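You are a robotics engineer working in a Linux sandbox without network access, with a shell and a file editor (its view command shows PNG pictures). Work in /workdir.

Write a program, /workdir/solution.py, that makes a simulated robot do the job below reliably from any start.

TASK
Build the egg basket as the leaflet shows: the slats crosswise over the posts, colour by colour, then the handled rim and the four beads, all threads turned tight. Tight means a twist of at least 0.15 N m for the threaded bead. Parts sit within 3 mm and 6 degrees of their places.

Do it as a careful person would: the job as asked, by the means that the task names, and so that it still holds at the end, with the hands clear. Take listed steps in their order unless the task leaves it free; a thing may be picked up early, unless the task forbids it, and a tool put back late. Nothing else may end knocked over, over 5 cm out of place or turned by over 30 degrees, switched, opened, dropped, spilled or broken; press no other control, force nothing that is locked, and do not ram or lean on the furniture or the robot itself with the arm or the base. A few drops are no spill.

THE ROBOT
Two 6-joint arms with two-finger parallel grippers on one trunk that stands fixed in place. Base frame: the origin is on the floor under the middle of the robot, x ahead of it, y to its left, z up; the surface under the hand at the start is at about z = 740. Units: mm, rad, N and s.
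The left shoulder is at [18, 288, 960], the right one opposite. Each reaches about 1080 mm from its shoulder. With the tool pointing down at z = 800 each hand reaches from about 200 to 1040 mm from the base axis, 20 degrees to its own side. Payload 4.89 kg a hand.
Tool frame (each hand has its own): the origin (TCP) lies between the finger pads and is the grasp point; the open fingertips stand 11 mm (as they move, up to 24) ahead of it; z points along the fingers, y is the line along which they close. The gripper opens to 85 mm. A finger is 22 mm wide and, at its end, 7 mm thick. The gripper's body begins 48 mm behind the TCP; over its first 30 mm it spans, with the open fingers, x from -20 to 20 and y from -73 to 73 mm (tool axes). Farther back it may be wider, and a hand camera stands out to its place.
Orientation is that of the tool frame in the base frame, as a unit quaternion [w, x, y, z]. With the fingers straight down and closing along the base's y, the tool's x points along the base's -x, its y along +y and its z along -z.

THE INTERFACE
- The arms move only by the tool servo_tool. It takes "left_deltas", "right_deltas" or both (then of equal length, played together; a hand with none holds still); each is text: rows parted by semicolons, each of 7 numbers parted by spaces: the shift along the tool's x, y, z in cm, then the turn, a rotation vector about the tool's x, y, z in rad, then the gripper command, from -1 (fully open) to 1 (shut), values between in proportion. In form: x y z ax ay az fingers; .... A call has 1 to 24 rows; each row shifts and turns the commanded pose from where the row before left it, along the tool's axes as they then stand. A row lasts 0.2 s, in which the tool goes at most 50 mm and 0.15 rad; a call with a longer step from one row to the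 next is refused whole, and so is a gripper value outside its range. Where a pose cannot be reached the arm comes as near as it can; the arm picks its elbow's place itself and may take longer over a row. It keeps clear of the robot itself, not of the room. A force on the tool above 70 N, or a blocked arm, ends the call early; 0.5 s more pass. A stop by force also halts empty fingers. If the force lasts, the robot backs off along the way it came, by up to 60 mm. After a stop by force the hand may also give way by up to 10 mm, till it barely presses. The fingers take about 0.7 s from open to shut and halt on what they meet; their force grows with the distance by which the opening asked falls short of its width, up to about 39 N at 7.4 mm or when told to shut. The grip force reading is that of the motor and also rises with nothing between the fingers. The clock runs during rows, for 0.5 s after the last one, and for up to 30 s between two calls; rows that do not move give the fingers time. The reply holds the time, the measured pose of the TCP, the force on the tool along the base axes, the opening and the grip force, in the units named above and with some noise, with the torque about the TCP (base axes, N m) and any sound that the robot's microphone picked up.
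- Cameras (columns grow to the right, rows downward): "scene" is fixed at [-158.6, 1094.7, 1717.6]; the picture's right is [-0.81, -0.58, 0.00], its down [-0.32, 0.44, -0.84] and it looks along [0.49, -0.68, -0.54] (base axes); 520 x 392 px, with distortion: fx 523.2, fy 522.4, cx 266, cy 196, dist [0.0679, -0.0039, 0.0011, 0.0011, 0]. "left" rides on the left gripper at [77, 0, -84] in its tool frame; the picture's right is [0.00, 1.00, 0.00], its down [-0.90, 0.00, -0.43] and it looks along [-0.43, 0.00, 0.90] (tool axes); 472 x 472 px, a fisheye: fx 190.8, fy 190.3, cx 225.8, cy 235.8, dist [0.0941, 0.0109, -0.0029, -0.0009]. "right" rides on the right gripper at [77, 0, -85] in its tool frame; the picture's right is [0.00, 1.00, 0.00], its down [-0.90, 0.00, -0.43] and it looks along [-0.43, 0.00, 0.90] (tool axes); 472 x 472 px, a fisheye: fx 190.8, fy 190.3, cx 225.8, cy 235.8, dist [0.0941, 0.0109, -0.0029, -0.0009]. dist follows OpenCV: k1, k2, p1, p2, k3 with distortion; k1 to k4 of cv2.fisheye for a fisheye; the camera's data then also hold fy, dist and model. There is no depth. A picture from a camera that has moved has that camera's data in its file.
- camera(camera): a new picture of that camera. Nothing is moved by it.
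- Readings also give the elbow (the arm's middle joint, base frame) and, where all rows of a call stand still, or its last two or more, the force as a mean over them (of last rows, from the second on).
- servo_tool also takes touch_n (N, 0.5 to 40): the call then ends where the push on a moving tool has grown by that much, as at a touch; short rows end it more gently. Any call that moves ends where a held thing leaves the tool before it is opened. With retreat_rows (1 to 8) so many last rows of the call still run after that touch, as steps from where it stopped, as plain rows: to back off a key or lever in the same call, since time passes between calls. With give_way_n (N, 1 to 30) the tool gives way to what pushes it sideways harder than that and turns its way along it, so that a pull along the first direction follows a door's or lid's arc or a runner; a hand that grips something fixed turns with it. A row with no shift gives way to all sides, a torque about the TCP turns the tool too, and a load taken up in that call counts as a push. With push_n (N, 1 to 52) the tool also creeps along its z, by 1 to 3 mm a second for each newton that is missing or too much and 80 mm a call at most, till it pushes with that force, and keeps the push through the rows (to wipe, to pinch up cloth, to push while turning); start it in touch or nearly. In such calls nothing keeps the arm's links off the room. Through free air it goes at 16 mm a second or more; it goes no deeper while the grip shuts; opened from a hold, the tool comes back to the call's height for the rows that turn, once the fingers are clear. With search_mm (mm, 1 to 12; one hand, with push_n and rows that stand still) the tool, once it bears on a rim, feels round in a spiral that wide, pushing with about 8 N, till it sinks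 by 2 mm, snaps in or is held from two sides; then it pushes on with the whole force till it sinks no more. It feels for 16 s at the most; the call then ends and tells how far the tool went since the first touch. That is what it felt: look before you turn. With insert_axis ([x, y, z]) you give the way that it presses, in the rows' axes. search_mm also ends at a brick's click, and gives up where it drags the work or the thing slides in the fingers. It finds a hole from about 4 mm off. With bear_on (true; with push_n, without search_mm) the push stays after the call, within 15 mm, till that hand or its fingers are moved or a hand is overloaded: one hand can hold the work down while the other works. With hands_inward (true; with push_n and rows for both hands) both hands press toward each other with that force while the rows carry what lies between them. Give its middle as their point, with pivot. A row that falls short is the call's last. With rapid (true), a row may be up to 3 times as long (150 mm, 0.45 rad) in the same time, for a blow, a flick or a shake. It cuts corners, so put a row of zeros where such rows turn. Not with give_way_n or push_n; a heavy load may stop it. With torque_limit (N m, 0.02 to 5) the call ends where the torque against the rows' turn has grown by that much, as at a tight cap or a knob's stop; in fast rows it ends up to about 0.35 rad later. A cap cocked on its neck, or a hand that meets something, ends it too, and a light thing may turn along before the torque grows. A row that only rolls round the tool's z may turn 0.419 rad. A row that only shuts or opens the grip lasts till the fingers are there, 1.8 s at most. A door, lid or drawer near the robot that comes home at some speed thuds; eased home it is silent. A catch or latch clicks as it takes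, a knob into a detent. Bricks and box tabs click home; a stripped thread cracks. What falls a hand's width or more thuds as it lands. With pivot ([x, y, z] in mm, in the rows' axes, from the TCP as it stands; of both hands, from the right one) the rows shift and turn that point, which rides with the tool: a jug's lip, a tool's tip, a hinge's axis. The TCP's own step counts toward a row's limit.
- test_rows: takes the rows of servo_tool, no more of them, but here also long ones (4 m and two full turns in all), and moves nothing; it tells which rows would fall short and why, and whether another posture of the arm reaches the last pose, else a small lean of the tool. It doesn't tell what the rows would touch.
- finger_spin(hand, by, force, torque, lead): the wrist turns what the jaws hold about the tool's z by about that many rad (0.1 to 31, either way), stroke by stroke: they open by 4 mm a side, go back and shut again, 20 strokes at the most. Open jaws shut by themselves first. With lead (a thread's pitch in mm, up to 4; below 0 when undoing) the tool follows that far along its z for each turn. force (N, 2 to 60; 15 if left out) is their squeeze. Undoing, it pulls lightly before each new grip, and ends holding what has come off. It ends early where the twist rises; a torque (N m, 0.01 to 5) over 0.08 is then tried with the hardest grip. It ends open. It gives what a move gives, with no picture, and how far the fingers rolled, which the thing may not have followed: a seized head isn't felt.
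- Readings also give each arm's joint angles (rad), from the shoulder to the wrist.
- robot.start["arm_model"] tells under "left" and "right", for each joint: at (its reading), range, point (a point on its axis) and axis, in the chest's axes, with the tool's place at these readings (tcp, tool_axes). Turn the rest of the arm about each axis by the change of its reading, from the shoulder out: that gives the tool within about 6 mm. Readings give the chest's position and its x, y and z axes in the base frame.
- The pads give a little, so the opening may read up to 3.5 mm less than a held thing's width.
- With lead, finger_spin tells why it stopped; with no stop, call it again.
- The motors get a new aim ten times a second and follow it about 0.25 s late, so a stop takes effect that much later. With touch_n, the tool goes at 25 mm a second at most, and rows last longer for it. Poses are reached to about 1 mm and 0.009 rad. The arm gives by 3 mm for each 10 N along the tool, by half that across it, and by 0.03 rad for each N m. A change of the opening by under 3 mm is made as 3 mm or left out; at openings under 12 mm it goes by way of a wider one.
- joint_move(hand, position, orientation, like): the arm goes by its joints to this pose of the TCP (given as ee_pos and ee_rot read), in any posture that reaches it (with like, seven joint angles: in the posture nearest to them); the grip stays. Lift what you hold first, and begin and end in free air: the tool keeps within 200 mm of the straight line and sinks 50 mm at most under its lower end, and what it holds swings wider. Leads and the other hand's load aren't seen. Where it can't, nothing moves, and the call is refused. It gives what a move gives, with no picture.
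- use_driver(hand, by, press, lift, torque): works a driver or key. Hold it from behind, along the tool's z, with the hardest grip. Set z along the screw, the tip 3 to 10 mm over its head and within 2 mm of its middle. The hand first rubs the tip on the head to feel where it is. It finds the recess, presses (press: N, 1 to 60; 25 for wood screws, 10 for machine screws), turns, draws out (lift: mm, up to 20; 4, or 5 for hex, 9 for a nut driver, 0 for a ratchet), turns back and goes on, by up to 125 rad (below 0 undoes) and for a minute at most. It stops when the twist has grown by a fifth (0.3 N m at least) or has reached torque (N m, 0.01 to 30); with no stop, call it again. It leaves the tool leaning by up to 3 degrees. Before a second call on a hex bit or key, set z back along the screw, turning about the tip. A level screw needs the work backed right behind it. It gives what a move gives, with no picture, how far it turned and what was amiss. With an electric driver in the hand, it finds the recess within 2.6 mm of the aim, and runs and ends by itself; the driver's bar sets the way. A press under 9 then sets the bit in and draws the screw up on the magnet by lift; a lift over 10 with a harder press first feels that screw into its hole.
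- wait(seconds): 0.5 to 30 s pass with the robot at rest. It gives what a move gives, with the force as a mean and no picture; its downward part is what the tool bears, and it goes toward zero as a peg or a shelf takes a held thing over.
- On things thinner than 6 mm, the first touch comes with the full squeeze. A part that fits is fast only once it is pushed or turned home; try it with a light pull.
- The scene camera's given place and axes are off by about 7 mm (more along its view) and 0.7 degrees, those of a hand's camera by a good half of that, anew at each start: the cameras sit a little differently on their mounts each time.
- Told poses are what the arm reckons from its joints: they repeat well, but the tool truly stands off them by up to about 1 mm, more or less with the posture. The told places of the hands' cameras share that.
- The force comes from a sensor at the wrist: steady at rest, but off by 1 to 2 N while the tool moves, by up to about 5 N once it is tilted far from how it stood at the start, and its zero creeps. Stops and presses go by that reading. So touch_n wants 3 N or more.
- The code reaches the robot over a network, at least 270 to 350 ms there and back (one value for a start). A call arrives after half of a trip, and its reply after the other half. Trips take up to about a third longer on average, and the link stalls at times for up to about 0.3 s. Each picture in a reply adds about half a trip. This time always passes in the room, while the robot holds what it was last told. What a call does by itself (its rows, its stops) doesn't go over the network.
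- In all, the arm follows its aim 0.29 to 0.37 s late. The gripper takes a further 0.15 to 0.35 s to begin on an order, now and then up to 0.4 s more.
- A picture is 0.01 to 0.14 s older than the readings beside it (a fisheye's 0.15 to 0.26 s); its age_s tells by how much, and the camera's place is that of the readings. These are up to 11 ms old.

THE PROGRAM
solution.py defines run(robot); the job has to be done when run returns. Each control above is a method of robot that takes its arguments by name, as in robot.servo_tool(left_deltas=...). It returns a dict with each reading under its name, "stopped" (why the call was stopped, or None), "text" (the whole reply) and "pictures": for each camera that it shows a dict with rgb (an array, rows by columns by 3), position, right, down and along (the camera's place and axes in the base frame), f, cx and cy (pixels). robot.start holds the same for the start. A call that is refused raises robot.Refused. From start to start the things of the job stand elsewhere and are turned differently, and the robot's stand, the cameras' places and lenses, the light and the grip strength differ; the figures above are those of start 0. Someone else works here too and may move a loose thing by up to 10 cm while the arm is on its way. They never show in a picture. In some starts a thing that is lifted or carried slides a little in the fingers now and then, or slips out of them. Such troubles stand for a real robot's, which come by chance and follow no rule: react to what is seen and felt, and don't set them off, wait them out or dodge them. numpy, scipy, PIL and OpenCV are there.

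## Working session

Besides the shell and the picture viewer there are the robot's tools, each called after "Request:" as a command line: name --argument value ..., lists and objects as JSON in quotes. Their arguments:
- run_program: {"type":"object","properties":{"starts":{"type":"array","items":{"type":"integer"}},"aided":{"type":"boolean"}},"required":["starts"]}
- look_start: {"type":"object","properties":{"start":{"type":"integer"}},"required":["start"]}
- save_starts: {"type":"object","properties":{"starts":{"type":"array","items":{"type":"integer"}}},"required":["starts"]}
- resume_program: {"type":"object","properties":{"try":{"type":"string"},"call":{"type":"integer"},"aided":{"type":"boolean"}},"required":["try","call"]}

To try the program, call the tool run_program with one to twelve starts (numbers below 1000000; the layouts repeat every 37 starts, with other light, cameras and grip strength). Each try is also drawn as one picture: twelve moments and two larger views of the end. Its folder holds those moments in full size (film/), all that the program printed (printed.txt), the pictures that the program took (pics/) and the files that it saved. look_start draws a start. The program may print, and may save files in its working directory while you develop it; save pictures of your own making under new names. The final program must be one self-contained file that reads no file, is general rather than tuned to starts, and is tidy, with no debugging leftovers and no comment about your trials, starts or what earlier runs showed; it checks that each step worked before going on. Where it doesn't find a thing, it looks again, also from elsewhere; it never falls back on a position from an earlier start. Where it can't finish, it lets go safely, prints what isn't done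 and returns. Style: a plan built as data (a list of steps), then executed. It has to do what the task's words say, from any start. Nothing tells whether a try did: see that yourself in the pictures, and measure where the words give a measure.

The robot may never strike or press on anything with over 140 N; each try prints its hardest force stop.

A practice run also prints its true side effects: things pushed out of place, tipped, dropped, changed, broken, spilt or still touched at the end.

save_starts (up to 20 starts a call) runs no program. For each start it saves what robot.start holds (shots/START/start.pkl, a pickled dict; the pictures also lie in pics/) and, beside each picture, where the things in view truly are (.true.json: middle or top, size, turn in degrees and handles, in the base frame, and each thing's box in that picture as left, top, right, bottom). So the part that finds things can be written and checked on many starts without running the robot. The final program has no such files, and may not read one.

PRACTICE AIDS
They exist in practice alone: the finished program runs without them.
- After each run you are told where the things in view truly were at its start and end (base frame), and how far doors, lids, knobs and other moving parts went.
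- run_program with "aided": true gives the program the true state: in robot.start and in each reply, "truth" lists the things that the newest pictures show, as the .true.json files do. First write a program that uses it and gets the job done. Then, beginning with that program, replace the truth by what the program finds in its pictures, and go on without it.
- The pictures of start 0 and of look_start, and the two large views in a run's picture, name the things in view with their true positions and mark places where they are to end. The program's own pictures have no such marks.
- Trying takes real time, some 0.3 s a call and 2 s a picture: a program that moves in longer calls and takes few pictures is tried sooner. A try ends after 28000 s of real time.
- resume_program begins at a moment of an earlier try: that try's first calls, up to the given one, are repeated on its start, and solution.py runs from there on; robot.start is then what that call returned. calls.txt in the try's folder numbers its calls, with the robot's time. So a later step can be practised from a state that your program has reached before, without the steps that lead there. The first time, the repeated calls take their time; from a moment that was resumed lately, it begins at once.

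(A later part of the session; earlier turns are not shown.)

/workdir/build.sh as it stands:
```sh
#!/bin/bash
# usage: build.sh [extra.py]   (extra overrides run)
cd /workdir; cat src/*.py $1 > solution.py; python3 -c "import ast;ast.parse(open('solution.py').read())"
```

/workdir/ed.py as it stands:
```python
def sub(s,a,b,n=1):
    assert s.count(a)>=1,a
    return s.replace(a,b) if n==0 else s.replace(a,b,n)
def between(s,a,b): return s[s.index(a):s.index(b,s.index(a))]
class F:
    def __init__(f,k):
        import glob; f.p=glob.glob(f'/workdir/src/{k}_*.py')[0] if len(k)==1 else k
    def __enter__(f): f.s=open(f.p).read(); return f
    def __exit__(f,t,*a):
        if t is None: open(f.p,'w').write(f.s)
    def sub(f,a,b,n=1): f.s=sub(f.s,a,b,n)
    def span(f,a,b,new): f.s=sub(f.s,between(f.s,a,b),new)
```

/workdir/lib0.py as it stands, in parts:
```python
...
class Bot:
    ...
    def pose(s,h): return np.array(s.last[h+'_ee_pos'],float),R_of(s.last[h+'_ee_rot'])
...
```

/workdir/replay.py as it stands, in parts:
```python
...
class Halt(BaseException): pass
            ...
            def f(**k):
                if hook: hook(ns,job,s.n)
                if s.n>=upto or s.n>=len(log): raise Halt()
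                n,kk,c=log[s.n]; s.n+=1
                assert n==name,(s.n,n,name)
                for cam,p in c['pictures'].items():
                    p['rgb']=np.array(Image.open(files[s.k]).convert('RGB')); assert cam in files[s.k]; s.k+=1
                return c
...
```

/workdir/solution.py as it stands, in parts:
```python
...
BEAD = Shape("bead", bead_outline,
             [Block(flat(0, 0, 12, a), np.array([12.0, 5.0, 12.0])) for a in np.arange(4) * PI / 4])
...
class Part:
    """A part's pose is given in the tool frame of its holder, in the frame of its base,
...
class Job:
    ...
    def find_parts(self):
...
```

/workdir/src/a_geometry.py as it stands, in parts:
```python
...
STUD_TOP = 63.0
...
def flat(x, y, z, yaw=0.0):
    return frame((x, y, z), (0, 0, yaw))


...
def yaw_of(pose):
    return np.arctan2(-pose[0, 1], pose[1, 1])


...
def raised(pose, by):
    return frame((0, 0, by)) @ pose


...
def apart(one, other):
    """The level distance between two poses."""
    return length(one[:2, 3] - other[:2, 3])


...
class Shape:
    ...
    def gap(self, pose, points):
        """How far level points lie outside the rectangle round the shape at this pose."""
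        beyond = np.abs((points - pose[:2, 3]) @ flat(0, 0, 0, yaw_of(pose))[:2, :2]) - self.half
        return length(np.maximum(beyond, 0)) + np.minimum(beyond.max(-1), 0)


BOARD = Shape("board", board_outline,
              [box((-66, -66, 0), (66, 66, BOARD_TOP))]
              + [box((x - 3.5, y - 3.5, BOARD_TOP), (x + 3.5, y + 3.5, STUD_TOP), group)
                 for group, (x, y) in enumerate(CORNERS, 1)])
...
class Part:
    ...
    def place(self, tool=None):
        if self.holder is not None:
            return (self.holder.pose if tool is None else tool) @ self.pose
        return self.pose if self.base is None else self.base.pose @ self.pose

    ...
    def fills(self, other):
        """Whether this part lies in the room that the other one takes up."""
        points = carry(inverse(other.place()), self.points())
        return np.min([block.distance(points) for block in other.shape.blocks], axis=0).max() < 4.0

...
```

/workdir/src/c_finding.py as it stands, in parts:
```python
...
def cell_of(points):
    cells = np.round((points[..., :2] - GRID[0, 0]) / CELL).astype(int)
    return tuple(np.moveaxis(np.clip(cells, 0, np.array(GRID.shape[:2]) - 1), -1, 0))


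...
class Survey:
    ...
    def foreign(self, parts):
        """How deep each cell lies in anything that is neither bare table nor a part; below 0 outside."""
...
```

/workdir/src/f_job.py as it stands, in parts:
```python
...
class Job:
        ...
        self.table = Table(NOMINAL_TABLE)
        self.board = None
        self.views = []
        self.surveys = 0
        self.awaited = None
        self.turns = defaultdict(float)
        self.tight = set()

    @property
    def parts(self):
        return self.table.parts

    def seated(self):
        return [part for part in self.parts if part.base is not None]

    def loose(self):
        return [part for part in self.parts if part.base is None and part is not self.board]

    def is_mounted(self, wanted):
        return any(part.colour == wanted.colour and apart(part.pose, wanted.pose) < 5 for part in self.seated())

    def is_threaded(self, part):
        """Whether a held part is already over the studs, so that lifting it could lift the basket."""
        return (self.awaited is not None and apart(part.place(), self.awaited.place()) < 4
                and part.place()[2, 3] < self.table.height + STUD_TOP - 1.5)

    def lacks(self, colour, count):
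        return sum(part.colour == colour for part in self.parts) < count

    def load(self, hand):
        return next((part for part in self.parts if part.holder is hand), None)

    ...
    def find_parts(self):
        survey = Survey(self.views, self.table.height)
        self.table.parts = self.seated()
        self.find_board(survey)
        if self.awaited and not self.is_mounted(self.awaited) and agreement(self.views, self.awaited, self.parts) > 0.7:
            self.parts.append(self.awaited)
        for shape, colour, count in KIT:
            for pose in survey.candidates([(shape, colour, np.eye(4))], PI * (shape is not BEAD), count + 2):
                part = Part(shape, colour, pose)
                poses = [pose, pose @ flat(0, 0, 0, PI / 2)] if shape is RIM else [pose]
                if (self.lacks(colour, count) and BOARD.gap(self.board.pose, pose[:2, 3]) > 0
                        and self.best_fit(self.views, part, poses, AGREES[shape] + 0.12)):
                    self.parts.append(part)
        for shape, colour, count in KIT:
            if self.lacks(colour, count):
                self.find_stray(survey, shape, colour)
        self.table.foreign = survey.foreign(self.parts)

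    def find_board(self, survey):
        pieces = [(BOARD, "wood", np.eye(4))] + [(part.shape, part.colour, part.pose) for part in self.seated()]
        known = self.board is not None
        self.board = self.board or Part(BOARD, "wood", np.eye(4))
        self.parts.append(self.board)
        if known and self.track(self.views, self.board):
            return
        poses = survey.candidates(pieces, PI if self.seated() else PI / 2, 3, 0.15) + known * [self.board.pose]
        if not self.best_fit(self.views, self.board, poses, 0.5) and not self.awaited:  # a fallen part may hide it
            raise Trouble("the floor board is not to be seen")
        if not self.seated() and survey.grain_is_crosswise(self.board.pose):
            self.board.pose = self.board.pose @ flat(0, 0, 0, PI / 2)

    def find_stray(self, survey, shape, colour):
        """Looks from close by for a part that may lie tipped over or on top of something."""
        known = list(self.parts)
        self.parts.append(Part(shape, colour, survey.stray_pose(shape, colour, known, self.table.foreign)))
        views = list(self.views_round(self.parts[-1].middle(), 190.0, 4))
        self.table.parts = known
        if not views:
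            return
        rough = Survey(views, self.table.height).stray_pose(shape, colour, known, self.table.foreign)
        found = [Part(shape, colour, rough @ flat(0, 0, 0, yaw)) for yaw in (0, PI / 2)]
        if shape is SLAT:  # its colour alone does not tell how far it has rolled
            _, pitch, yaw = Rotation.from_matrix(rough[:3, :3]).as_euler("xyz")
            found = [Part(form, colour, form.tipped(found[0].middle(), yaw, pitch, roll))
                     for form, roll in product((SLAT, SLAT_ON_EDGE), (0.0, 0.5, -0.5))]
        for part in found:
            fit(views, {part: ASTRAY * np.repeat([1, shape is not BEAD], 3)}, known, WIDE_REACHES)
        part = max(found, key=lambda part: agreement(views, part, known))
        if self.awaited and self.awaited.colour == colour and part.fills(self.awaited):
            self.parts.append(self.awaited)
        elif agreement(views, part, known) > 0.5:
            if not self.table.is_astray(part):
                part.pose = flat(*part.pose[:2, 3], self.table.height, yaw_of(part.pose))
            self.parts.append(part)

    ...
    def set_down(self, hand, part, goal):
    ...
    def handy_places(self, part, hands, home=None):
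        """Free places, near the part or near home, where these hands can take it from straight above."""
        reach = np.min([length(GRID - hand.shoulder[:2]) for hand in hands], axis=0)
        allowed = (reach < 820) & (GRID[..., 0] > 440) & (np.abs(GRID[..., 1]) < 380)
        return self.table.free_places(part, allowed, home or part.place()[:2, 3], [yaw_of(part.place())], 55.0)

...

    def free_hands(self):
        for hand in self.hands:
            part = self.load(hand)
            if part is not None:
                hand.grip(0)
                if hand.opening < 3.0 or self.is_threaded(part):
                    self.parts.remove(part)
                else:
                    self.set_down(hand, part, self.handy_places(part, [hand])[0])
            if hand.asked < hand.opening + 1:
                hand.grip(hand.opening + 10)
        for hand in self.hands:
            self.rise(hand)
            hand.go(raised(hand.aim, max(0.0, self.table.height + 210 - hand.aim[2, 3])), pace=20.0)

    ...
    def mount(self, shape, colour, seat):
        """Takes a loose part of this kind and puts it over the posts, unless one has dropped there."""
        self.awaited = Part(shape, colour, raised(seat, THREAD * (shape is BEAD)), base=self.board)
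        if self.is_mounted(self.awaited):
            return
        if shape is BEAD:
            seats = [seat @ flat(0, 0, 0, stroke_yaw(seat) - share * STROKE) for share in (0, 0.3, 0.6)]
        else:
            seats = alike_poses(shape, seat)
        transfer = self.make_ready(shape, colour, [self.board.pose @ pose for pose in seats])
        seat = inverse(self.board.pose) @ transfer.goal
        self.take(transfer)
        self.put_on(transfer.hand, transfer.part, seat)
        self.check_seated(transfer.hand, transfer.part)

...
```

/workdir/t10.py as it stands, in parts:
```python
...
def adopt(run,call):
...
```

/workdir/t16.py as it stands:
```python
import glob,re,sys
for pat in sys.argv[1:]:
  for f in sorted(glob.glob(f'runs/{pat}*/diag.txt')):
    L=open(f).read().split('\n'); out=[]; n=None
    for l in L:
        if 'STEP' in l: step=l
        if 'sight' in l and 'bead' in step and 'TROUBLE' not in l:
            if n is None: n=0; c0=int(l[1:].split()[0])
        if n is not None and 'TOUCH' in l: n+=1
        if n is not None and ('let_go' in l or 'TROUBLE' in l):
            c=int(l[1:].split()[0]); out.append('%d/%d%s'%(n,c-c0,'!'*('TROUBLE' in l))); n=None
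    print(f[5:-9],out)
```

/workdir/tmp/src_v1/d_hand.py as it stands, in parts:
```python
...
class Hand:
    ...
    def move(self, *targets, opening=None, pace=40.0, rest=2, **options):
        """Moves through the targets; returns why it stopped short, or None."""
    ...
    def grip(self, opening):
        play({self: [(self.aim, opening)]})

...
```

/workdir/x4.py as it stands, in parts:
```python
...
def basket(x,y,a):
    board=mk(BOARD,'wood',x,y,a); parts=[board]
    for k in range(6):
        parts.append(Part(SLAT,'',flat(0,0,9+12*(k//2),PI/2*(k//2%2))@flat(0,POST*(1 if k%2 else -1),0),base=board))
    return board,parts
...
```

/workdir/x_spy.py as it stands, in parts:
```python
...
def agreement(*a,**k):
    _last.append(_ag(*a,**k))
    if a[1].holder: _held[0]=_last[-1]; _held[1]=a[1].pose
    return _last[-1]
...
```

```bash
cd /workdir && python3 - <<'EOF'
from ed import *
with F('f') as f:
    f.span('''    def is_mounted(self, wanted):''','''    def lacks(self''','''    @property
    def vacancy(self):
        """The part that is next to go on the basket, as it will sit there, until it does."""
        wanted = self.awaited
        if wanted and any(part.colour == wanted.colour and apart(part.pose, wanted.pose) < 5 for part in self.seated()):
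            return None
        return wanted

    def is_threaded(self, part):
        """Whether a held part is already over the studs, so that lifting it could lift the basket."""
        return (self.vacancy and apart(part.place(), self.vacancy.place()) < 4
                and part.place()[2, 3] < self.table.height + STUD_TOP - 1.5)

''')
    f.sub('''        if self.awaited and not self.is_mounted(self.awaited) and agreement(self.views, self.awaited, self.parts) > 0.7:
            self.parts.append(self.awaited)''','''        if self.vacancy and agreement(self.views, self.vacancy, self.parts) > 0.7:
            self.parts.append(self.vacancy)''')
    f.sub('''and not self.awaited:  # a fallen''','''and not self.vacancy:  # a fallen''')
    f.sub('''        if self.awaited and self.awaited.colour == colour and part.fills(self.awaited):
            self.parts.append(self.awaited)''','''        if self.vacancy and self.vacancy.colour == colour and part.fills(self.vacancy):
            self.parts.append(self.vacancy)''')
    f.sub('''        if self.is_mounted(self.awaited):
            return''','''        if not self.vacancy:
            return''')
    f.sub('''                if (self.lacks(colour, count) and BOARD.gap(self.board.pose, pose[:2, 3]) > 0
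                        and self.best_fit''','''                in_the_open = BOARD.gap(self.board.pose, pose[:2, 3]) > 0 and self.table.foreign[cell_of(pose[:2, 3])] < 20
                if (in_the_open and self.lacks(colour, count)
                        and self.best_fit''')
    f.span('''    def free_hands(self):''','''            if hand.asked < hand''','''    def unload(self, hand, part):
        """Sets a held part down on a free place, or else leaves it on whatever lies under it."""
        hand.grip(0)
        if hand.opening > 3.0 and not self.is_threaded(part):
            try:
                return self.set_down(hand, part, self.handy_places(part, [hand])[0])
            except Trouble:
                hand.move(raised(hand.aim, self.table.height - part.place()[2, 3]), touch_n=5)
        part.pose, part.holder = flat(*part.place()[:2, 3], self.table.height, yaw_of(part.place())), None

    def free_hands(self):
        for hand in self.hands:
            if self.load(hand):
                self.unload(hand, self.load(hand))
''')
EOF
grep -n "def unload" -A26 src/f_job.py; cat t8.py; cat t10.py | head -40
```

```text
337:    def unload(self, hand, part):
338-        """Sets a held part down on a free place, or else leaves it on whatever lies under it."""
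339-        hand.grip(0)
340-        if hand.opening > 3.0 and not self.is_threaded(part):
341-            try:
342-                return self.set_down(hand, part, self.handy_places(part, [hand])[0])
343-            except Trouble:
344-                hand.move(raised(hand.aim, self.table.height - part.place()[2, 3]), touch_n=5)
345-        part.pose, part.holder = flat(*part.place()[:2, 3], self.table.height, yaw_of(part.place())), None
346-
347-    def free_hands(self):
348-        for hand in self.hands:
349-            if self.load(hand):
350-                self.unload(hand, self.load(hand))
351-            if hand.asked < hand.opening + 1:
352-                hand.grip(hand.opening + 10)
353-        for hand in self.hands:
354-            self.rise(hand)
355-            hand.go(raised(hand.aim, max(0.0, self.table.height + 210 - hand.aim[2, 3])), pace=20.0)
356-
357-    # ------------------------------------------------------------ the steps
358-
359-    def look_round(self):
360-        self.survey()
361-        self.sketch_parts()
362-
363-    def feel_table(self):
# offline: find_parts on the survey pictures of 12 layouts (uncalibrated cameras) and on replays
from t6 import *
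class FR:
    Refused=KeyError
    def __init__(s,st): s.start=st
from replay import replay
for run in sys.argv[1:]:
    ns,old=replay(run,41)
    job=Job(FR(old.robot.start)); job.table.height=old.table.height
    for h,o in zip(job.hands,old.hands): h.mount_error=o.mount_error
    job.views=[View(v.lens,job.hands[v.hand.name=='right']) for v in old.views]
    t=time.time(); job.find_parts(); print(run,len(job.parts),' '.join('%s%.2f'%(p.colour[0],agreement(job.views,p,job.parts)) for p in job.parts),'%.0fs'%(time.time()-t))
from dev import *
from replay import replay
class FR:
    Refused=KeyError
    def __init__(s,st): s.start=st
def adopt(run,call):
    ns,old=replay(run,call)
    job=Job(FR(old.robot.start)); job.table.height=old.table.height; job.table.foreign=old.table.foreign
    for h,o in zip(job.hands,old.hands): h.mount_error=o.mount_error
    job.views=[View(v.lens,job.hands[v.hand.name=='right']) for v in old.views]
    job.table.parts=[Part(SH[p.shape.name],p.colour,p.pose) for p in old.parts]; job.board=job.parts[old.parts.index(old.board)]
    for p,o in zip(job.parts,old.parts):
        if o.base: p.base=job.board
    return job
if __name__=='__main__':
  for run,call in(('013_start5',89),('013_start11',202),('013_start8',358)):
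    job=adopt(run,call); S=Survey(job.views,job.table.height)
    steps=[s for s in make_plan(job) if s.action==job.mount]
    print(run,' '.join('%s%d:%.2f'%(s.arguments[1][0],job.is_mounted(w:=Part(*s.arguments[:2],raised(s.arguments[2],6*(s.arguments[0] is BEAD)),base=job.board)),agreement(job.views,next((p for p in job.seated() if p.colour==w.colour and apart(p.pose,w.pose)<5),w),job.parts)) for s in steps))
    if run=='013_start5':
        t=time.time(); p=S.stray_pose(SLAT,'green',job.parts,job.table.foreign); print('seat',brief(inverse(job.board.pose)@p),time.time()-t)
    for q in [p for p in job.parts if p is not job.board][::2]:
        if run=='013_start5' and q.colour=='green': continue
        known=[p for p in job.parts if p is not q]
        w=Part(q.shape,q.colour,S.stray_pose(q.shape,q.colour,known,job.table.foreign)); a=inverse(q.place())@w.pose
        fit(job.views,{w:ASTRAY*np.repeat([1,q.shape is not BEAD],3)},known,WIDE_REACHES)
        f=lambda a: '%s tilt %.2f yaw %.2f'%(a[:3,3].round(1),lean_of(a),wrap(yaw_of(a),PI))
        print('  ',q,q.base is not None,f(a),'->',f(inverse(q.place())@w.pose),'%.2f'%agreement(job.views,w,known))
```

```bash
cd /workdir && ./build.sh "x_spy.py e2.py" && cp faults.txt tmp/faults_018.txt && python3 -m pyflakes solution.py 2>/dev/null | head; timeout 500 python3 - <<'EOF'
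from t10 import *
job=adopt('013_start8',358)
job.views_round=lambda *a: iter(())
t=time.time(); job.awaited=Part(BEAD,'blue',flat(-52,-52,59),base=job.board); job.find_parts(); print(len(job.parts),job.vacancy,time.time()-t)
b=Part(BEAD,'blue',job.awaited.place()@flat(1.5,1,-1,.3)); print(b.fills(job.awaited),job.is_threaded(b)); b.pose=b.pose@flat(5,0,0); print(b.fills(job.awaited),job.is_threaded(b))
EOF
```

```text
lay the first yellow slat: the yellow slat is not where it was
start the far left bead: the right arm did not get through: stopped in row 10 (right hand): the held thing left the tool; the commanded pose is now the measured one
start the far left bead: the blue bead has slid in the fingers
start the near right bead: the blue bead is not where it was
12 blue bead 3.370995044708252
True True
False False
```

Request:
run_program --starts '[3,37,38,39,41,42,44,45,46,47]' --aided true

```text
start 3: the program ran to its end; ended at 1432 s after 588 calls; force stops 0; side effects: none; picture: runs/018_start3/film.png
truly, at the start (base frame, mm): basket floor board middle [767.0, -82.0, 771.0], turned -93.0 degrees; basket slat middle [634.0, -53.0, 746.0], turned -121.0 degrees; basket slat middle [770.0, -404.0, 746.0], turned -14.0 degrees; basket slat middle [652.0, -199.0, 746.0], turned -17.0 degrees; basket slat middle [650.0, 156.0, 746.0], turned 17.0 degrees; basket slat middle [783.0, 29.0, 746.0], turned 1.0 degrees; basket slat middle [750.0, -265.0, 746.0], turned -11.0 degrees; handled basket rim middle [957.0, 88.0, 789.0], turned -89.0 degrees; threaded bead middle [908.0, -91.0, 752.0], turned 61.0 degrees; threaded bead middle [882.0, -202.0, 752.0], turned -43.0 degrees; threaded bead middle [889.0, -396.0, 752.0], turned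 -103.0 degrees; threaded bead middle [873.0, -327.0, 752.0], turned -105.0 degrees
truly, at the end (base frame, mm): basket floor board middle [516.0, 18.0, 771.0], turned -4.0 degrees; basket slat middle [512.0, -33.0, 755.0], turned 176.0 degrees; basket slat middle [519.0, 70.0, 755.0], turned -4.0 degrees; basket slat middle [464.0, 22.0, 767.0], turned 86.0 degrees; basket slat middle [568.0, 15.0, 767.0], turned -94.0 degrees; basket slat middle [512.0, -33.0, 779.0], turned -4.0 degrees; basket slat middle [519.0, 70.0, 779.0], turned -3.0 degrees; handled basket rim middle [516.0, 18.0, 834.0], turned -4.0 degrees; threaded bead middle [460.0, -30.0, 805.0], turned 92.0 degrees; threaded bead middle [571.0, 67.0, 805.0], turned -153.0 degrees; threaded bead middle [467.0, 73.0, 805.0], turned -171.0 degrees; threaded bead middle [564.0, -37.0, 805.0], turned -36.0 degrees
lay the first green slat: injected
lay the second green slat: the right arm did not get through: stopped in row 6 (right hand): the held thing left the tool; the commanded pose is now the measured one
lay the second yellow slat: the left arm did not get through: stopped in row 10 (left hand): the held thing left the tool; the commanded pose is now the measured one
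lay the first pink slat: the pink slat is not where it was
lay the second pink slat: injected
lay the second pink slat: the right arm did not get through: stopped in row 10 (right hand): the held thing left the tool; the commanded pose is now the measured one
start the far right bead: injected
start the near right bead: injected
The basket is built and all four beads are tight.

start 37: the program ran to its end; ended at 1124 s after 413 calls; force stops 0; side effects: none; picture: runs/018_start37/film.png
truly, at the start (base frame, mm): basket floor board middle [625.0, -1.0, 771.0], turned 25.0 degrees; basket slat middle [624.0, 125.0, 746.0], turned -175.0 degrees; basket slat middle [603.0, -286.0, 746.0], turned 74.0 degrees; basket slat middle [597.0, -130.0, 746.0], turned -9.0 degrees; basket slat middle [694.0, 292.0, 746.0], turned -24.0 degrees; basket slat middle [670.0, 189.0, 746.0], turned -15.0 degrees; basket slat middle [713.0, -194.0, 746.0], turned 6.0 degrees; handled basket rim middle [864.0, 213.0, 789.0], turned -89.0 degrees; threaded bead middle [807.0, -12.0, 752.0], turned 145.0 degrees; threaded bead middle [882.0, -43.0, 752.0], turned -159.0 degrees; threaded bead middle [871.0, -180.0, 752.0], turned -101.0 degrees; threaded bead middle [765.0, -97.0, 752.0], turned 109.0 degrees
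truly, at the end (base frame, mm): basket floor board middle [584.0, -2.0, 771.0], turned -2.0 degrees; basket slat middle [586.0, 50.0, 755.0], turned 178.0 degrees; basket slat middle [583.0, -54.0, 755.0], turned -2.0 degrees; basket slat middle [636.0, -4.0, 767.0], turned 88.0 degrees; basket slat middle [532.0, 0.0, 767.0], turned -92.0 degrees; basket slat middle [586.0, 50.0, 779.0], turned -2.0 degrees; basket slat middle [582.0, -54.0, 779.0], turned -2.0 degrees; handled basket rim middle [584.0, -2.0, 834.0], turned -2.0 degrees; threaded bead middle [534.0, 51.0, 805.0], turned 111.0 degrees; threaded bead middle [530.0, -53.0, 805.0], turned -158.0 degrees; threaded bead middle [634.0, -56.0, 805.0], turned -34.0 degrees; threaded bead middle [638.0, 48.0, 805.0], turned 31.0 degrees
The basket is built and all four beads are tight.

start 38: the program ran to its end; ended at 1065 s after 382 calls; force stops 0; side effects: none; picture: runs/018_start38/film.png
truly, at the start (base frame, mm): basket floor board middle [692.0, -56.0, 771.0], turned -102.0 degrees; basket slat middle [596.0, 55.0, 746.0], turned 178.0 degrees; basket slat middle [642.0, -382.0, 746.0], turned -166.0 degrees; basket slat middle [711.0, -179.0, 746.0], turned 8.0 degrees; basket slat middle [562.0, 175.0, 746.0], turned 57.0 degrees; basket slat middle [776.0, 65.0, 746.0], turned 5.0 degrees; basket slat middle [686.0, -276.0, 746.0], turned 31.0 degrees; handled basket rim middle [870.0, 205.0, 789.0], turned -91.0 degrees; threaded bead middle [821.0, -112.0, 752.0], turned -132.0 degrees; threaded bead middle [840.0, -196.0, 752.0], turned 120.0 degrees; threaded bead middle [804.0, -366.0, 752.0], turned -38.0 degrees; threaded bead middle [872.0, -266.0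, 752.0], turned 14.0 degrees
truly, at the end (base frame, mm): basket floor board middle [580.0, -52.0, 771.0], turned 178.0 degrees; basket slat middle [578.0, -104.0, 755.0], turned 177.0 degrees; basket slat middle [582.0, -1.0, 755.0], turned 178.0 degrees; basket slat middle [528.0, -50.0, 767.0], turned 88.0 degrees; basket slat middle [631.0, -54.0, 767.0], turned -92.0 degrees; basket slat middle [577.0, -104.0, 779.0], turned -3.0 degrees; basket slat middle [582.0, -1.0, 779.0], turned -3.0 degrees; handled basket rim middle [579.0, -52.0, 834.0], turned -2.0 degrees; threaded bead middle [526.0, -102.0, 805.0], turned -114.0 degrees; threaded bead middle [634.0, -2.0, 805.0], turned 12.0 degrees; threaded bead middle [530.0, 2.0, 805.0], turned -104.0 degrees; threaded bead middle [630.0, -106.0, 805.0], turned 88.0 degrees; pincushion middle [713.0, 590.0, 758.0], turned 90.0 degrees
The basket is built and all four beads are tight.

start 39: the program ran to its end; ended at 1046 s after 390 calls; force stops 0; side effects: none; picture: runs/018_start39/film.png
truly, at the start (base frame, mm): basket floor board middle [888.0, 37.0, 771.0], turned -173.0 degrees; basket slat middle [609.0, 75.0, 746.0], turned 80.0 degrees; basket slat middle [697.0, -318.0, 746.0], turned -127.0 degrees; basket slat middle [714.0, -105.0, 746.0], turned 155.0 degrees; basket slat middle [690.0, 310.0, 746.0], turned 145.0 degrees; basket slat middle [712.0, 162.0, 746.0], turned -19.0 degrees; basket slat middle [779.0, -218.0, 746.0], turned -6.0 degrees; handled basket rim middle [906.0, 264.0, 789.0], turned -86.0 degrees; threaded bead middle [818.0, -80.0, 752.0], turned 161.0 degrees; threaded bead middle [899.0, -118.0, 752.0], turned -107.0 degrees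; threaded bead middle [935.0, -232.0, 752.0], turned 150.0 degrees; threaded bead middle [951.0, -77.0, 752.0], turned -66.0 degrees
truly, at the end (base frame, mm): basket floor board middle [482.0, 2.0, 771.0], turned 179.0 degrees; basket slat middle [480.0, -50.0, 755.0], turned -1.0 degrees; basket slat middle [483.0, 53.0, 755.0], turned 179.0 degrees; basket slat middle [534.0, 0.0, 767.0], turned -91.0 degrees; basket slat middle [430.0, 3.0, 767.0], turned 89.0 degrees; basket slat middle [482.0, 53.0, 779.0], turned -1.0 degrees; basket slat middle [481.0, -51.0, 779.0], turned -1.0 degrees; handled basket rim middle [482.0, 1.0, 834.0], turned -1.0 degrees; threaded bead middle [431.0, 55.0, 805.0], turned 90.0 degrees; threaded bead middle [535.0, 53.0, 805.0], turned 143.0 degrees; threaded bead middle [533.0, -51.0, 805.0], turned -142.0 degrees; threaded bead middle [429.0, -49.0, 805.0], turned -69.0 degrees
The basket is built and all four beads are tight.

start 41: the program ran to its end; ended at 1168 s after 445 calls; force stops 0; side effects: none; picture: runs/018_start41/film.png
truly, at the start (base frame, mm): basket floor board middle [703.0, 0.0, 771.0], turned 41.0 degrees; basket slat middle [832.0, 161.0, 746.0], turned -6.0 degrees; basket slat middle [817.0, -234.0, 746.0], turned -179.0 degrees; basket slat middle [762.0, -137.0, 746.0], turned -2.0 degrees; basket slat middle [759.0, 382.0, 746.0], turned 136.0 degrees; basket slat middle [708.0, 232.0, 746.0], turned -164.0 degrees; basket slat middle [754.0, -190.0, 746.0], turned -4.0 degrees; handled basket rim middle [1003.0, 281.0, 789.0], turned 6.0 degrees; threaded bead middle [856.0, 25.0, 752.0], turned 143.0 degrees; threaded bead middle [894.0, -34.0, 752.0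], turned -24.0 degrees; threaded bead middle [958.0, -191.0, 752.0], turned -158.0 degrees; threaded bead middle [966.0, -104.0, 752.0], turned 109.0 degrees
truly, at the end (base frame, mm): basket floor board middle [583.0, -5.0, 771.0], turned -2.0 degrees; basket slat middle [585.0, 47.0, 755.0], turned -2.0 degrees; basket slat middle [582.0, -57.0, 755.0], turned 178.0 degrees; basket slat middle [635.0, -7.0, 767.0], turned 89.0 degrees; basket slat middle [531.0, -4.0, 767.0], turned 88.0 degrees; basket slat middle [585.0, 47.0, 779.0], turned 178.0 degrees; basket slat middle [581.0, -57.0, 779.0], turned -1.0 degrees; handled basket rim middle [583.0, -5.0, 834.0], turned -2.0 degrees; threaded bead middle [533.0, 48.0, 805.0], turned 112.0 degrees; threaded bead middle [634.0, -59.0, 805.0], turned 47.0 degrees; threaded bead middle [530.0, -56.0, 805.0], turned -129.0 degrees; threaded bead middle [637.0, 45.0, 805.0], turned -34.0 degrees
The basket is built and all four beads are tight.

start 42: the program ran to its end; ended at 1283 s after 503 calls; force stops 0; side effects: none; picture: runs/018_start42/film.png
truly, at the start (base frame, mm): basket floor board middle [885.0, 59.0, 771.0], turned 180.0 degrees; basket slat middle [685.0, 90.0, 746.0], turned 155.0 degrees; basket slat middle [726.0, -311.0, 746.0], turned 9.0 degrees; basket slat middle [656.0, -122.0, 746.0], turned -24.0 degrees; basket slat middle [654.0, 289.0, 746.0], turned 11.0 degrees; basket slat middle [784.0, 235.0, 746.0], turned -3.0 degrees; basket slat middle [767.0, -224.0, 746.0], turned 6.0 degrees; handled basket rim middle [959.0, 236.0, 789.0], turned 76.0 degrees; threaded bead middle [907.0, -73.0, 752.0], turned 12.0 degrees; threaded bead middle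 [836.0, -97.0, 752.0], turned 99.0 degrees; threaded bead middle [757.0, -136.0, 752.0], turned -8.0 degrees; threaded bead middle [907.0, -177.0, 752.0], turned -157.0 degrees; pincushion middle [763.0, 640.0, 758.0], turned 90.0 degrees
truly, at the end (base frame, mm): basket floor board middle [509.0, 16.0, 771.0], turned 180.0 degrees; basket slat middle [509.0, -37.0, 755.0], turned 180.0 degrees; basket slat middle [509.0, 68.0, 755.0], turned 0.0 degrees; basket slat middle [561.0, 15.0, 767.0], turned 90.0 degrees; basket slat middle [457.0, 16.0, 767.0], turned -90.0 degrees; basket slat middle [510.0, 68.0, 779.0], turned 0.0 degrees; basket slat middle [509.0, -36.0, 779.0], turned 0.0 degrees; handled basket rim middle [509.0, 15.0, 834.0], turned 0.0 degrees; threaded bead middle [457.0, -36.0, 805.0], turned 46.0 degrees; threaded bead middle [561.0, -37.0, 805.0], turned 176.0 degrees; threaded bead middle [458.0, 68.0, 805.0], turned -40.0 degrees; threaded bead middle [562.0, 67.0, 805.0], turned 93.0 degrees; pincushion middle [763.0, 640.0, 758.0], turned 90.0 degrees
lay the first pink slat: the left arm did not get through: stopped in row 8 (left hand): the held thing left the tool; the commanded pose is now the measured one
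put on the handled rim: the left arm did not get through: stopped in row 6 (left hand): the held thing left the tool; the commanded pose is now the measured one
start the near left bead: the blue bead is not where it was
The basket is built and all four beads are tight.

start 44: the program ran to its end; ended at 1071 s after 405 calls; force stops 0; side effects: none; picture: runs/018_start44/film.png
truly, at the start (base frame, mm): basket floor board middle [840.0, 23.0, 771.0], turned 72.0 degrees; basket slat middle [597.0, 96.0, 746.0], turned -110.0 degrees; basket slat middle [705.0, -320.0, 746.0], turned 179.0 degrees; basket slat middle [720.0, -118.0, 746.0], turned 155.0 degrees; basket slat middle [597.0, 309.0, 746.0], turned -5.0 degrees; basket slat middle [750.0, 229.0, 746.0], turned -22.0 degrees; basket slat middle [655.0, -208.0, 746.0], turned -12.0 degrees; handled basket rim middle [935.0, 247.0, 789.0], turned -99.0 degrees; threaded bead middle [830.0, -117.0, 752.0], turned 176.0 degrees; threaded bead middle [919.0, -162.0, 752.0], turned 179.0 degrees; threaded bead middle [803.0, -284.0, 752.0], turned -165.0 degrees; threaded bead middle [866.0, -193.0, 752.0], turned -102.0 degrees
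truly, at the end (base frame, mm): basket floor board middle [556.0, -73.0, 771.0], turned -2.0 degrees; basket slat middle [554.0, -125.0, 755.0], turned 177.0 degrees; basket slat middle [559.0, -21.0, 755.0], turned 177.0 degrees; basket slat middle [609.0, -75.0, 767.0], turned -93.0 degrees; basket slat middle [504.0, -70.0, 767.0], turned -92.0 degrees; basket slat middle [554.0, -125.0, 779.0], turned -3.0 degrees; basket slat middle [559.0, -21.0, 779.0], turned -3.0 degrees; handled basket rim middle [556.0, -73.0, 834.0], turned 177.0 degrees; threaded bead middle [610.0, -23.0, 805.0], turned 70.0 degrees; threaded bead middle [502.0, -123.0, 805.0], turned -152.0 degrees; threaded bead middle [506.0, -19.0, 805.0], turned 123.0 degrees; threaded bead middle [606.0, -127.0, 805.0], turned -30.0 degrees
put on the handled rim: the white rim is not where it was
The basket is built and all four beads are tight.

start 45: the program ran to its end; ended at 1076 s after 421 calls; force stops 0; side effects: none; picture: runs/018_start45/film.png
truly, at the start (base frame, mm): basket floor board middle [715.0, 21.0, 771.0], turned -79.0 degrees; basket slat middle [754.0, 140.0, 746.0], turned 12.0 degrees; basket slat middle [760.0, -222.0, 746.0], turned 177.0 degrees; basket slat middle [717.0, -97.0, 746.0], turned 3.0 degrees; basket slat middle [689.0, 285.0, 746.0], turned -1.0 degrees; basket slat middle [736.0, 222.0, 746.0], turned -4.0 degrees; basket slat middle [806.0, -147.0, 746.0], turned 10.0 degrees; handled basket rim middle [913.0, 222.0, 789.0], turned -78.0 degrees; threaded bead middle [923.0, -46.0, 752.0], turned -63.0 degrees; threaded bead middle [895.0, -221.0, 752.0], turned 75.0 degrees; threaded bead middle [807.0, -318.0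, 752.0], turned 132.0 degrees; threaded bead middle [891.0, -91.0, 752.0], turned 90.0 degrees
truly, at the end (base frame, mm): basket floor board middle [570.0, 13.0, 771.0], turned -1.0 degrees; basket slat middle [571.0, 65.0, 755.0], turned -1.0 degrees; basket slat middle [569.0, -39.0, 755.0], turned 179.0 degrees; basket slat middle [622.0, 12.0, 767.0], turned 89.0 degrees; basket slat middle [518.0, 15.0, 767.0], turned -91.0 degrees; basket slat middle [571.0, 65.0, 779.0], turned -1.0 degrees; basket slat middle [569.0, -39.0, 779.0], turned -1.0 degrees; handled basket rim middle [570.0, 13.0, 834.0], turned -1.0 degrees; threaded bead middle [517.0, -38.0, 805.0], turned -35.0 degrees; threaded bead middle [621.0, -40.0, 805.0], turned 148.0 degrees; threaded bead middle [519.0, 66.0, 805.0], turned 70.0 degrees; threaded bead middle [623.0, 64.0, 805.0], turned -25.0 degrees
put on the handled rim: the white rim is not where it was
The basket is built and all four beads are tight.

start 46: the program ran to its end; ended at 1040 s after 391 calls; force stops 0; side effects: none; picture: runs/018_start46/film.png
truly, at the start (base frame, mm): basket floor board middle [652.0, 30.0, 771.0], turned 114.0 degrees; basket slat middle [649.0, 156.0, 746.0], turned -2.0 degrees; basket slat middle [695.0, -323.0, 746.0], turned 42.0 degrees; basket slat middle [714.0, -96.0, 746.0], turned 177.0 degrees; basket slat middle [690.0, 327.0, 746.0], turned 25.0 degrees; basket slat middle [647.0, 227.0, 746.0], turned 18.0 degrees; basket slat middle [504.0, -171.0, 746.0], turned 59.0 degrees; handled basket rim middle [810.0, 204.0, 789.0], turned -89.0 degrees; threaded bead middle [798.0, 0.0, 752.0], turned -109.0 degrees; threaded bead middle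 [623.0, -166.0, 752.0], turned 173.0 degrees; threaded bead middle [819.0, -308.0, 752.0], turned 66.0 degrees; threaded bead middle [750.0, -181.0, 752.0], turned -152.0 degrees
truly, at the end (base frame, mm): basket floor board middle [558.0, 14.0, 771.0], turned 177.0 degrees; basket slat middle [561.0, 66.0, 755.0], turned -3.0 degrees; basket slat middle [556.0, -38.0, 755.0], turned -3.0 degrees; basket slat middle [610.0, 10.0, 767.0], turned -93.0 degrees; basket slat middle [506.0, 16.0, 767.0], turned -93.0 degrees; basket slat middle [561.0, 66.0, 779.0], turned -3.0 degrees; basket slat middle [555.0, -38.0, 779.0], turned -3.0 degrees; handled basket rim middle [558.0, 14.0, 834.0], turned -3.0 degrees; threaded bead middle [613.0, 63.0, 805.0], turned 172.0 degrees; threaded bead middle [504.0, -36.0, 805.0], turned -163.0 degrees; threaded bead middle [509.0, 68.0, 805.0], turned 4.0 degrees; threaded bead middle [607.0, -41.0, 805.0], turned -80.0 degrees; pincushion middle [663.0, 640.0, 758.0], turned 90.0 degrees
The basket is built and all four beads are tight.

start 47: the program ran to its end; ended at 1126 s after 431 calls; force stops 0; side effects: none; picture: runs/018_start47/film.png
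truly, at the start (base frame, mm): basket floor board middle [653.0, 22.0, 771.0], turned -88.0 degrees; basket slat middle [478.0, 94.0, 746.0], turned 110.0 degrees; basket slat middle [606.0, -317.0, 746.0], turned 123.0 degrees; basket slat middle [470.0, -99.0, 746.0], turned 50.0 degrees; basket slat middle [524.0, 290.0, 746.0], turned 149.0 degrees; basket slat middle [641.0, 129.0, 746.0], turned -2.0 degrees; basket slat middle [683.0, -228.0, 746.0], turned 5.0 degrees; handled basket rim middle [805.0, 264.0, 789.0], turned -84.0 degrees; threaded bead middle [758.0, 56.0, 752.0], turned 162.0 degrees; threaded bead middle [672.0, -85.0, 752.0], turned -166.0 degrees; threaded bead middle [681.0, -168.0, 752.0], turned -91.0 degrees; threaded bead middle [749.0, -163.0, 752.0], turned -143.0 degrees
truly, at the end (base frame, mm): basket floor board middle [618.0, 8.0, 771.0], turned -171.0 degrees; basket slat middle [627.0, -43.0, 755.0], turned -171.0 degrees; basket slat middle [610.0, 60.0, 755.0], turned -170.0 degrees; basket slat middle [669.0, 17.0, 767.0], turned 99.0 degrees; basket slat middle [567.0, 0.0, 767.0], turned 99.0 degrees; basket slat middle [626.0, -43.0, 779.0], turned 10.0 degrees; basket slat middle [610.0, 60.0, 779.0], turned 10.0 degrees; handled basket rim middle [618.0, 8.0, 834.0], turned 10.0 degrees; threaded bead middle [558.0, 51.0, 805.0], turned 137.0 degrees; threaded bead middle [575.0, -52.0, 805.0], turned 146.0 degrees; threaded bead middle [678.0, -35.0, 805.0], turned -11.0 degrees; threaded bead middle [661.0, 68.0, 805.0], turned 112.0 degrees; pincushion middle [663.0, 640.0, 758.0], turned 90.0 degrees
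lay the second green slat: the left arm did not get through: stopped in row 8 (left hand): the held thing left the tool; the commanded pose is now the measured one
lay the first yellow slat: the yellow slat is not where it was
The basket is built and all four beads are tight.
```

```bash
cd /workdir; python3 t16.py 018; grep -h "tighten \(left\|right\) " runs/018_*/diag.txt | cut -c1-200 | sed 's/np.float64//g' | head -70; grep -h check_basket runs/018_*/diag.txt
```

```text
018_start3 ['2/9', '1/5']
018_start37 ['1/5', '1/5', '2/13', '1/5']
018_start38 ['0/5', '1/5', '1/5', '1/5']
018_start39 ['1/5', '2/9', '0/5', '1/5']
018_start41 ['1/5', '1/5', '2/9', '3/17']
018_start42 ['1/5', '2/9', '1/5', '1/9']
018_start44 ['1/5', '4/17', '1/5', '1/5']
018_start45 ['1/5', '1/5', '1/5', '2/9']
018_start46 ['1/8', '0/5', '1/9', '1/5']
018_start47 ['1/5', '0/5', '1/5', '1/5']
[516 1210]   tighten left True [0.05, 0.12, 0.17, 0.21, 0.22] roll 0.62 turns [6.2 6.2]
[522 1227]   tighten right True [0.23] roll 0.11 turns [6.2 7.1]
[559 1378]   tighten left True [0.21, 0.16, 0.13, 0.07, 0.08, 0.24] roll 0.74 turns [6.2 7.1 6.2 6.2]
[570 1396]   tighten right True [-0.02, 0.07, 0.08, 0.09, 0.03, 0.03, 0.2, 0.24] roll 0.86 turns [6.2 7.1 6.2 6.5]
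[346 902]   tighten left True [0.06, 0.09, 0.12, 0.2, 0.22, 0.24] roll 0.74 turns [6.2 6.2]
[351 910]   tighten right True [0.24] roll 0.11 turns [6.2 6.5]
[388 1067]   tighten left True [0.19, 0.14, 0.09, 0.02, 0.19, 0.22] roll 0.74 turns [6.2 6.5 6.2 6.2]
[395 1085]   tighten right True [0.13, 0.24] roll 0.23 turns [6.2 6.5 6.2 7.1]
[315 835]   tighten right True [0.02, 0.09, 0.19, 0.25] roll 0.37 turns [6.2 6.2]
[324 852]   tighten left True [0.15, 0.11, 0.07, 0.17, 0.27] roll 0.61 turns [6.5 6.2]
[358 1006]   tighten left True [0.07, 0.16, 0.25] roll 0.37 turns [6.5 6.2 6.2 6.2]
[364 1025]   tighten right True [0.34] roll 0.11 turns [6.5 6.2 6.2 7.1]
[326 836]   tighten left True [0.21, 0.19, 0.27] roll 0.37 turns [6.2 6.2]
[335 851]   tighten right True [0.16, 0.15, 0.21, 0.22, 0.34] roll 0.62 turns [6.2 6.5]
[367 1001]   tighten left True [0.25] roll 0.12 turns [6.2 6.5 6.2 6.2]
[372 1010]   tighten right True [0.28] roll 0.11 turns [6.2 6.5 6.2 6.5]
[375 941]   tighten right True [0.13, 0.16, 0.19, 0.29] roll 0.49 turns [6.2 6.2]
[384 957]   tighten left True [0.0, 0.07, 0.09, 0.17, 0.17, 0.24] roll 0.61 turns [6.5 6.2]
[418 1113]   tighten right True [0.09, 0.2, 0.28] roll 0.37 turns [6.5 6.2 6.2 6.2]
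[427 1129]   tighten left True [0.06, 0.11, 0.16, 0.22, 0.26] roll 0.62 turns [6.5 6.2 6.5 6.2]
[418 1039]   tighten left True [0.2, 0.15, 0.13, 0.05, 0.01, 0.2, 0.22] roll 0.87 turns [6.2 6.2]
[424 1048]   tighten right True [0.21, 0.23] roll 0.25 turns [6.2 6.5]
[455 1130]   tighten left False [0.0, 0.02, 0.02, 0.02, 0.01, 0.01] roll 0.00 turns [6.2 6.5 1.5 1.5]
[477 1231]   tighten left True [0.02, 0.17, 0.19, 0.12, 0.08, 0.02, 0.17] roll 0.87 turns [6.2 6.5 6.5 6.5]
[485 1245]   tighten right True [0.11, -0.01, 0.21, 0.24] roll 0.49 turns [6.2 6.5 6.5 6.8]
[340 853]   tighten left True [0.13, 0.14, 0.21, 0.3] roll 0.49 turns [6.2 6.2]
[345 863]   tighten right True [0.27] roll 0.11 turns [6.2 6.5]
[378 1017]   tighten right True [0.21, 0.24] roll 0.24 turns [6.2 6.5 6.2 6.2]
[387 1033]   tighten left True [0.01, 0.1, 0.12, 0.11, 0.21, 0.25] roll 0.62 turns [6.2 6.5 6.5 6.2]
[350 853]   tighten right True [0.03, 0.12, 0.21, 0.2, 0.27] roll 0.61 turns [6.2 6.2]
[360 870]   tighten left True [0.12, 0.12, 0.05, 0.05, 0.19, 0.24] roll 0.74 turns [6.5 6.2]
[396 1020]   tighten right True [0.22, 0.18, 0.12, 0.04, 0.26] roll 0.62 turns [6.5 6.2 6.2 6.2]
[403 1039]   tighten left True [0.16, 0.13, 0.14, 0.26] roll 0.49 turns [6.5 6.2 7.1 6.2]
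[322 822]   tighten left True [0.17, 0.13, 0.09, 0.08, 0.26] roll 0.61 turns [6.2 6.2]
[333 841]   tighten right True [0.19, 0.2, 0.15, 0.03, 0.01, 0.11, 0.19] roll 0.87 turns [6.2 6.5]
[368 993]   tighten right True [0.04, 0.18, 0.2, 0.18] roll 0.49 turns [6.2 6.5 6.2 6.2]
[373 1002]   tighten left True [0.23] roll 0.12 turns [6.2 6.5 6.5 6.2]
[369 920]   tighten right True [0.1, 0.11, 0.14, 0.2, 0.28] roll 0.62 turns [6.2 6.2]
[376 932]   tighten left True [-0.02, 0.1, 0.17, 0.25] roll 0.37 turns [6.5 6.2]
[408 1080]   tighten left True [0.31] roll 0.11 turns [6.5 6.2 6.2 6.2]
[413 1088]   tighten right True [0.25] roll 0.11 turns [6.5 6.2 6.2 6.5]
[583 1421]   check_basket [52.3, 52.0, 52.0, 52.9] [0.87 0.89 0.79 0.86 0.9 ]
[408 1112]   check_basket [52.7, 52.3, 52.2, 52.0] [0.91 0.94 0.93 0.91 0.93]
[377 1053]   check_basket [52.1, 51.9, 51.9, 52.1] [0.87 0.91 0.86 0.9  0.95]
[385 1035]   check_basket [52.6, 52.0, 51.9, 52.4] [0.89 0.93 0.94 0.91 0.92]
[440 1156]   check_basket [51.8, 52.1, 52.4, 52.4] [0.89 0.9  0.92 0.9  0.9 ]
[498 1272]   check_basket [52.3, 52.2, 52.6, 52.3] [0.91 0.96 0.94 0.93 0.86]
[400 1060]   check_basket [51.9, 52.2, 51.5, 51.7] [0.89 0.9  0.89 0.93 0.88]
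[416 1065]   check_basket [52.3, 52.5, 52.6, 52.2] [0.92 0.93 0.94 0.9  0.93]
[386 1028]   check_basket [53.4, 53.3, 53.1, 53.2] [0.88 0.95 0.89 0.89 0.94]
[426 1115]   check_basket [53.1, 52.6, 52.8, 52.6] [0.9  0.9  0.95 0.93 0.93]
```

View /workdir/runs/018_start47/film.png

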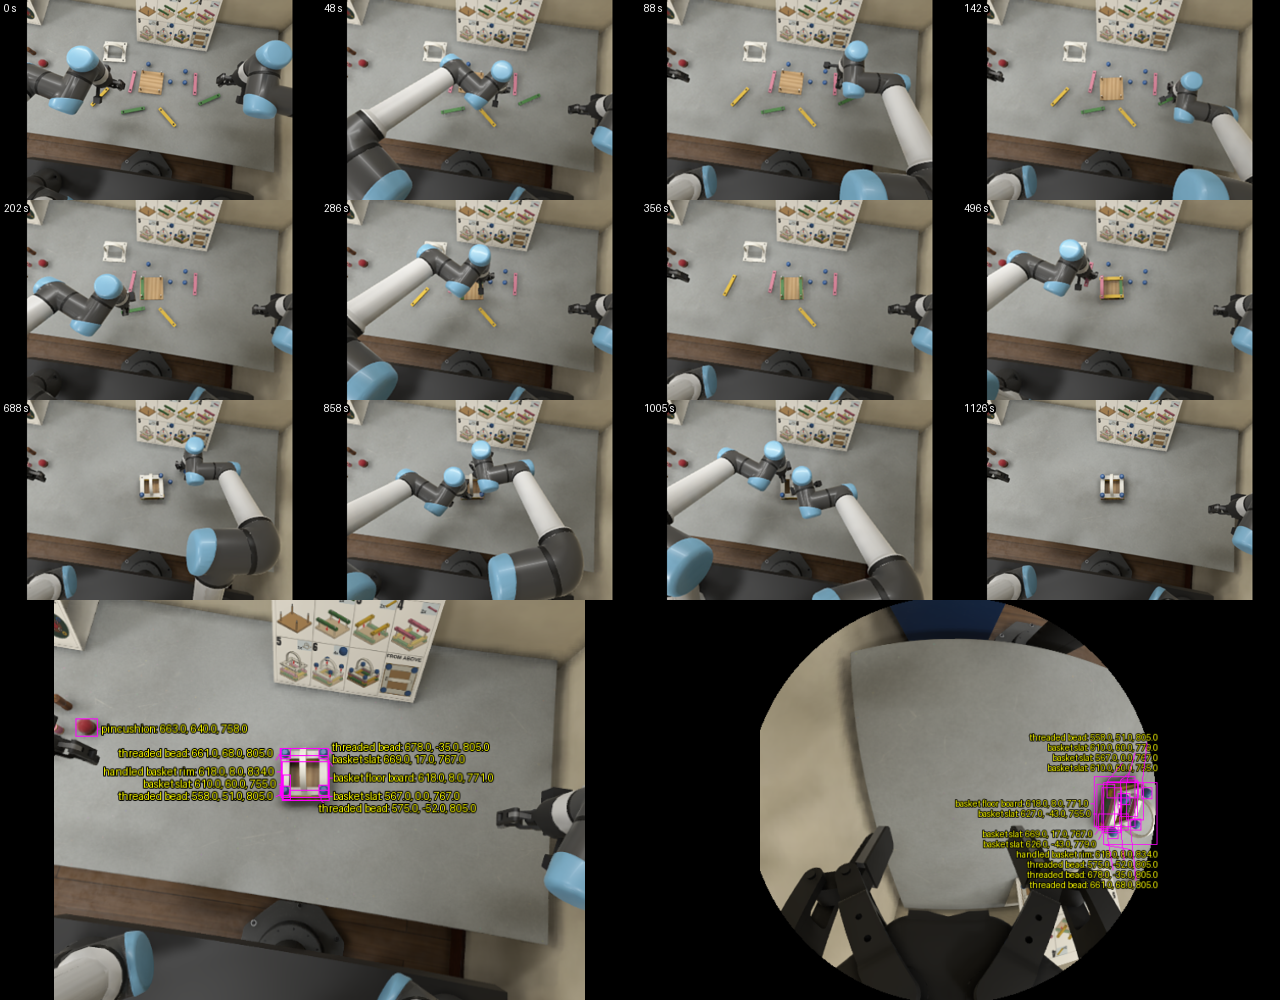

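```bash
cd /workdir && python3 - <<'EOF'
import pickle,glob,numpy as np
for f in sorted(glob.glob('runs/018_*/log2.pkl')):
    log,st=pickle.load(open(f,'rb'))
    first=min(k for k,v in st.items() if v[0].startswith('tighten'))
    out=[]
    for h in('left','right'):
        z=[c[h+'_torque'][2] for n,k,c in log[first:] if n=='servo_tool' and c[h+'_grip_width']>31 and not c['stopped']]
        w=[c[h+'_gripper_force'] for n,k,c in log[first:] if n=='servo_tool' and 22<c[h+'_grip_width']<28]
        out.append('%s zero %.3f sd %.3f [%.2f %.2f] grip %.0f'%(h[0],np.mean(z),np.std(z),min(z),max(z),np.median(w)))
    print(f[5:-9],*out)
EOF
```

```text
018_start3 l zero 0.012 sd 0.010 [-0.02 0.03] grip 31 r zero -0.011 sd 0.011 [-0.04 0.02] grip 31
018_start37 l zero 0.004 sd 0.015 [-0.03 0.04] grip 30 r zero 0.024 sd 0.012 [-0.01 0.05] grip 30
018_start38 l zero 0.004 sd 0.008 [-0.02 0.02] grip 33 r zero 0.022 sd 0.008 [0.00 0.04] grip 33
018_start39 l zero -0.005 sd 0.012 [-0.03 0.01] grip 45 r zero -0.001 sd 0.009 [-0.02 0.02] grip 45
018_start41 l zero -0.003 sd 0.009 [-0.02 0.01] grip 38 r zero 0.007 sd 0.010 [-0.01 0.03] grip 38
018_start42 l zero -0.003 sd 0.011 [-0.03 0.02] grip 28 r zero 0.013 sd 0.009 [-0.01 0.03] grip 28
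018_start44 l zero 0.005 sd 0.009 [-0.01 0.02] grip 38 r zero 0.035 sd 0.011 [0.01 0.06] grip 38
018_start45 l zero 0.027 sd 0.010 [0.01 0.05] grip 31 r zero 0.037 sd 0.008 [0.02 0.06] grip 31
018_start46 l zero 0.015 sd 0.012 [-0.01 0.04] grip 25 r zero -0.009 sd 0.009 [-0.03 0.01] grip 25
018_start47 l zero -0.026 sd 0.013 [-0.05 0.00] grip 41 r zero 0.009 sd 0.008 [-0.01 0.03] grip 41
```

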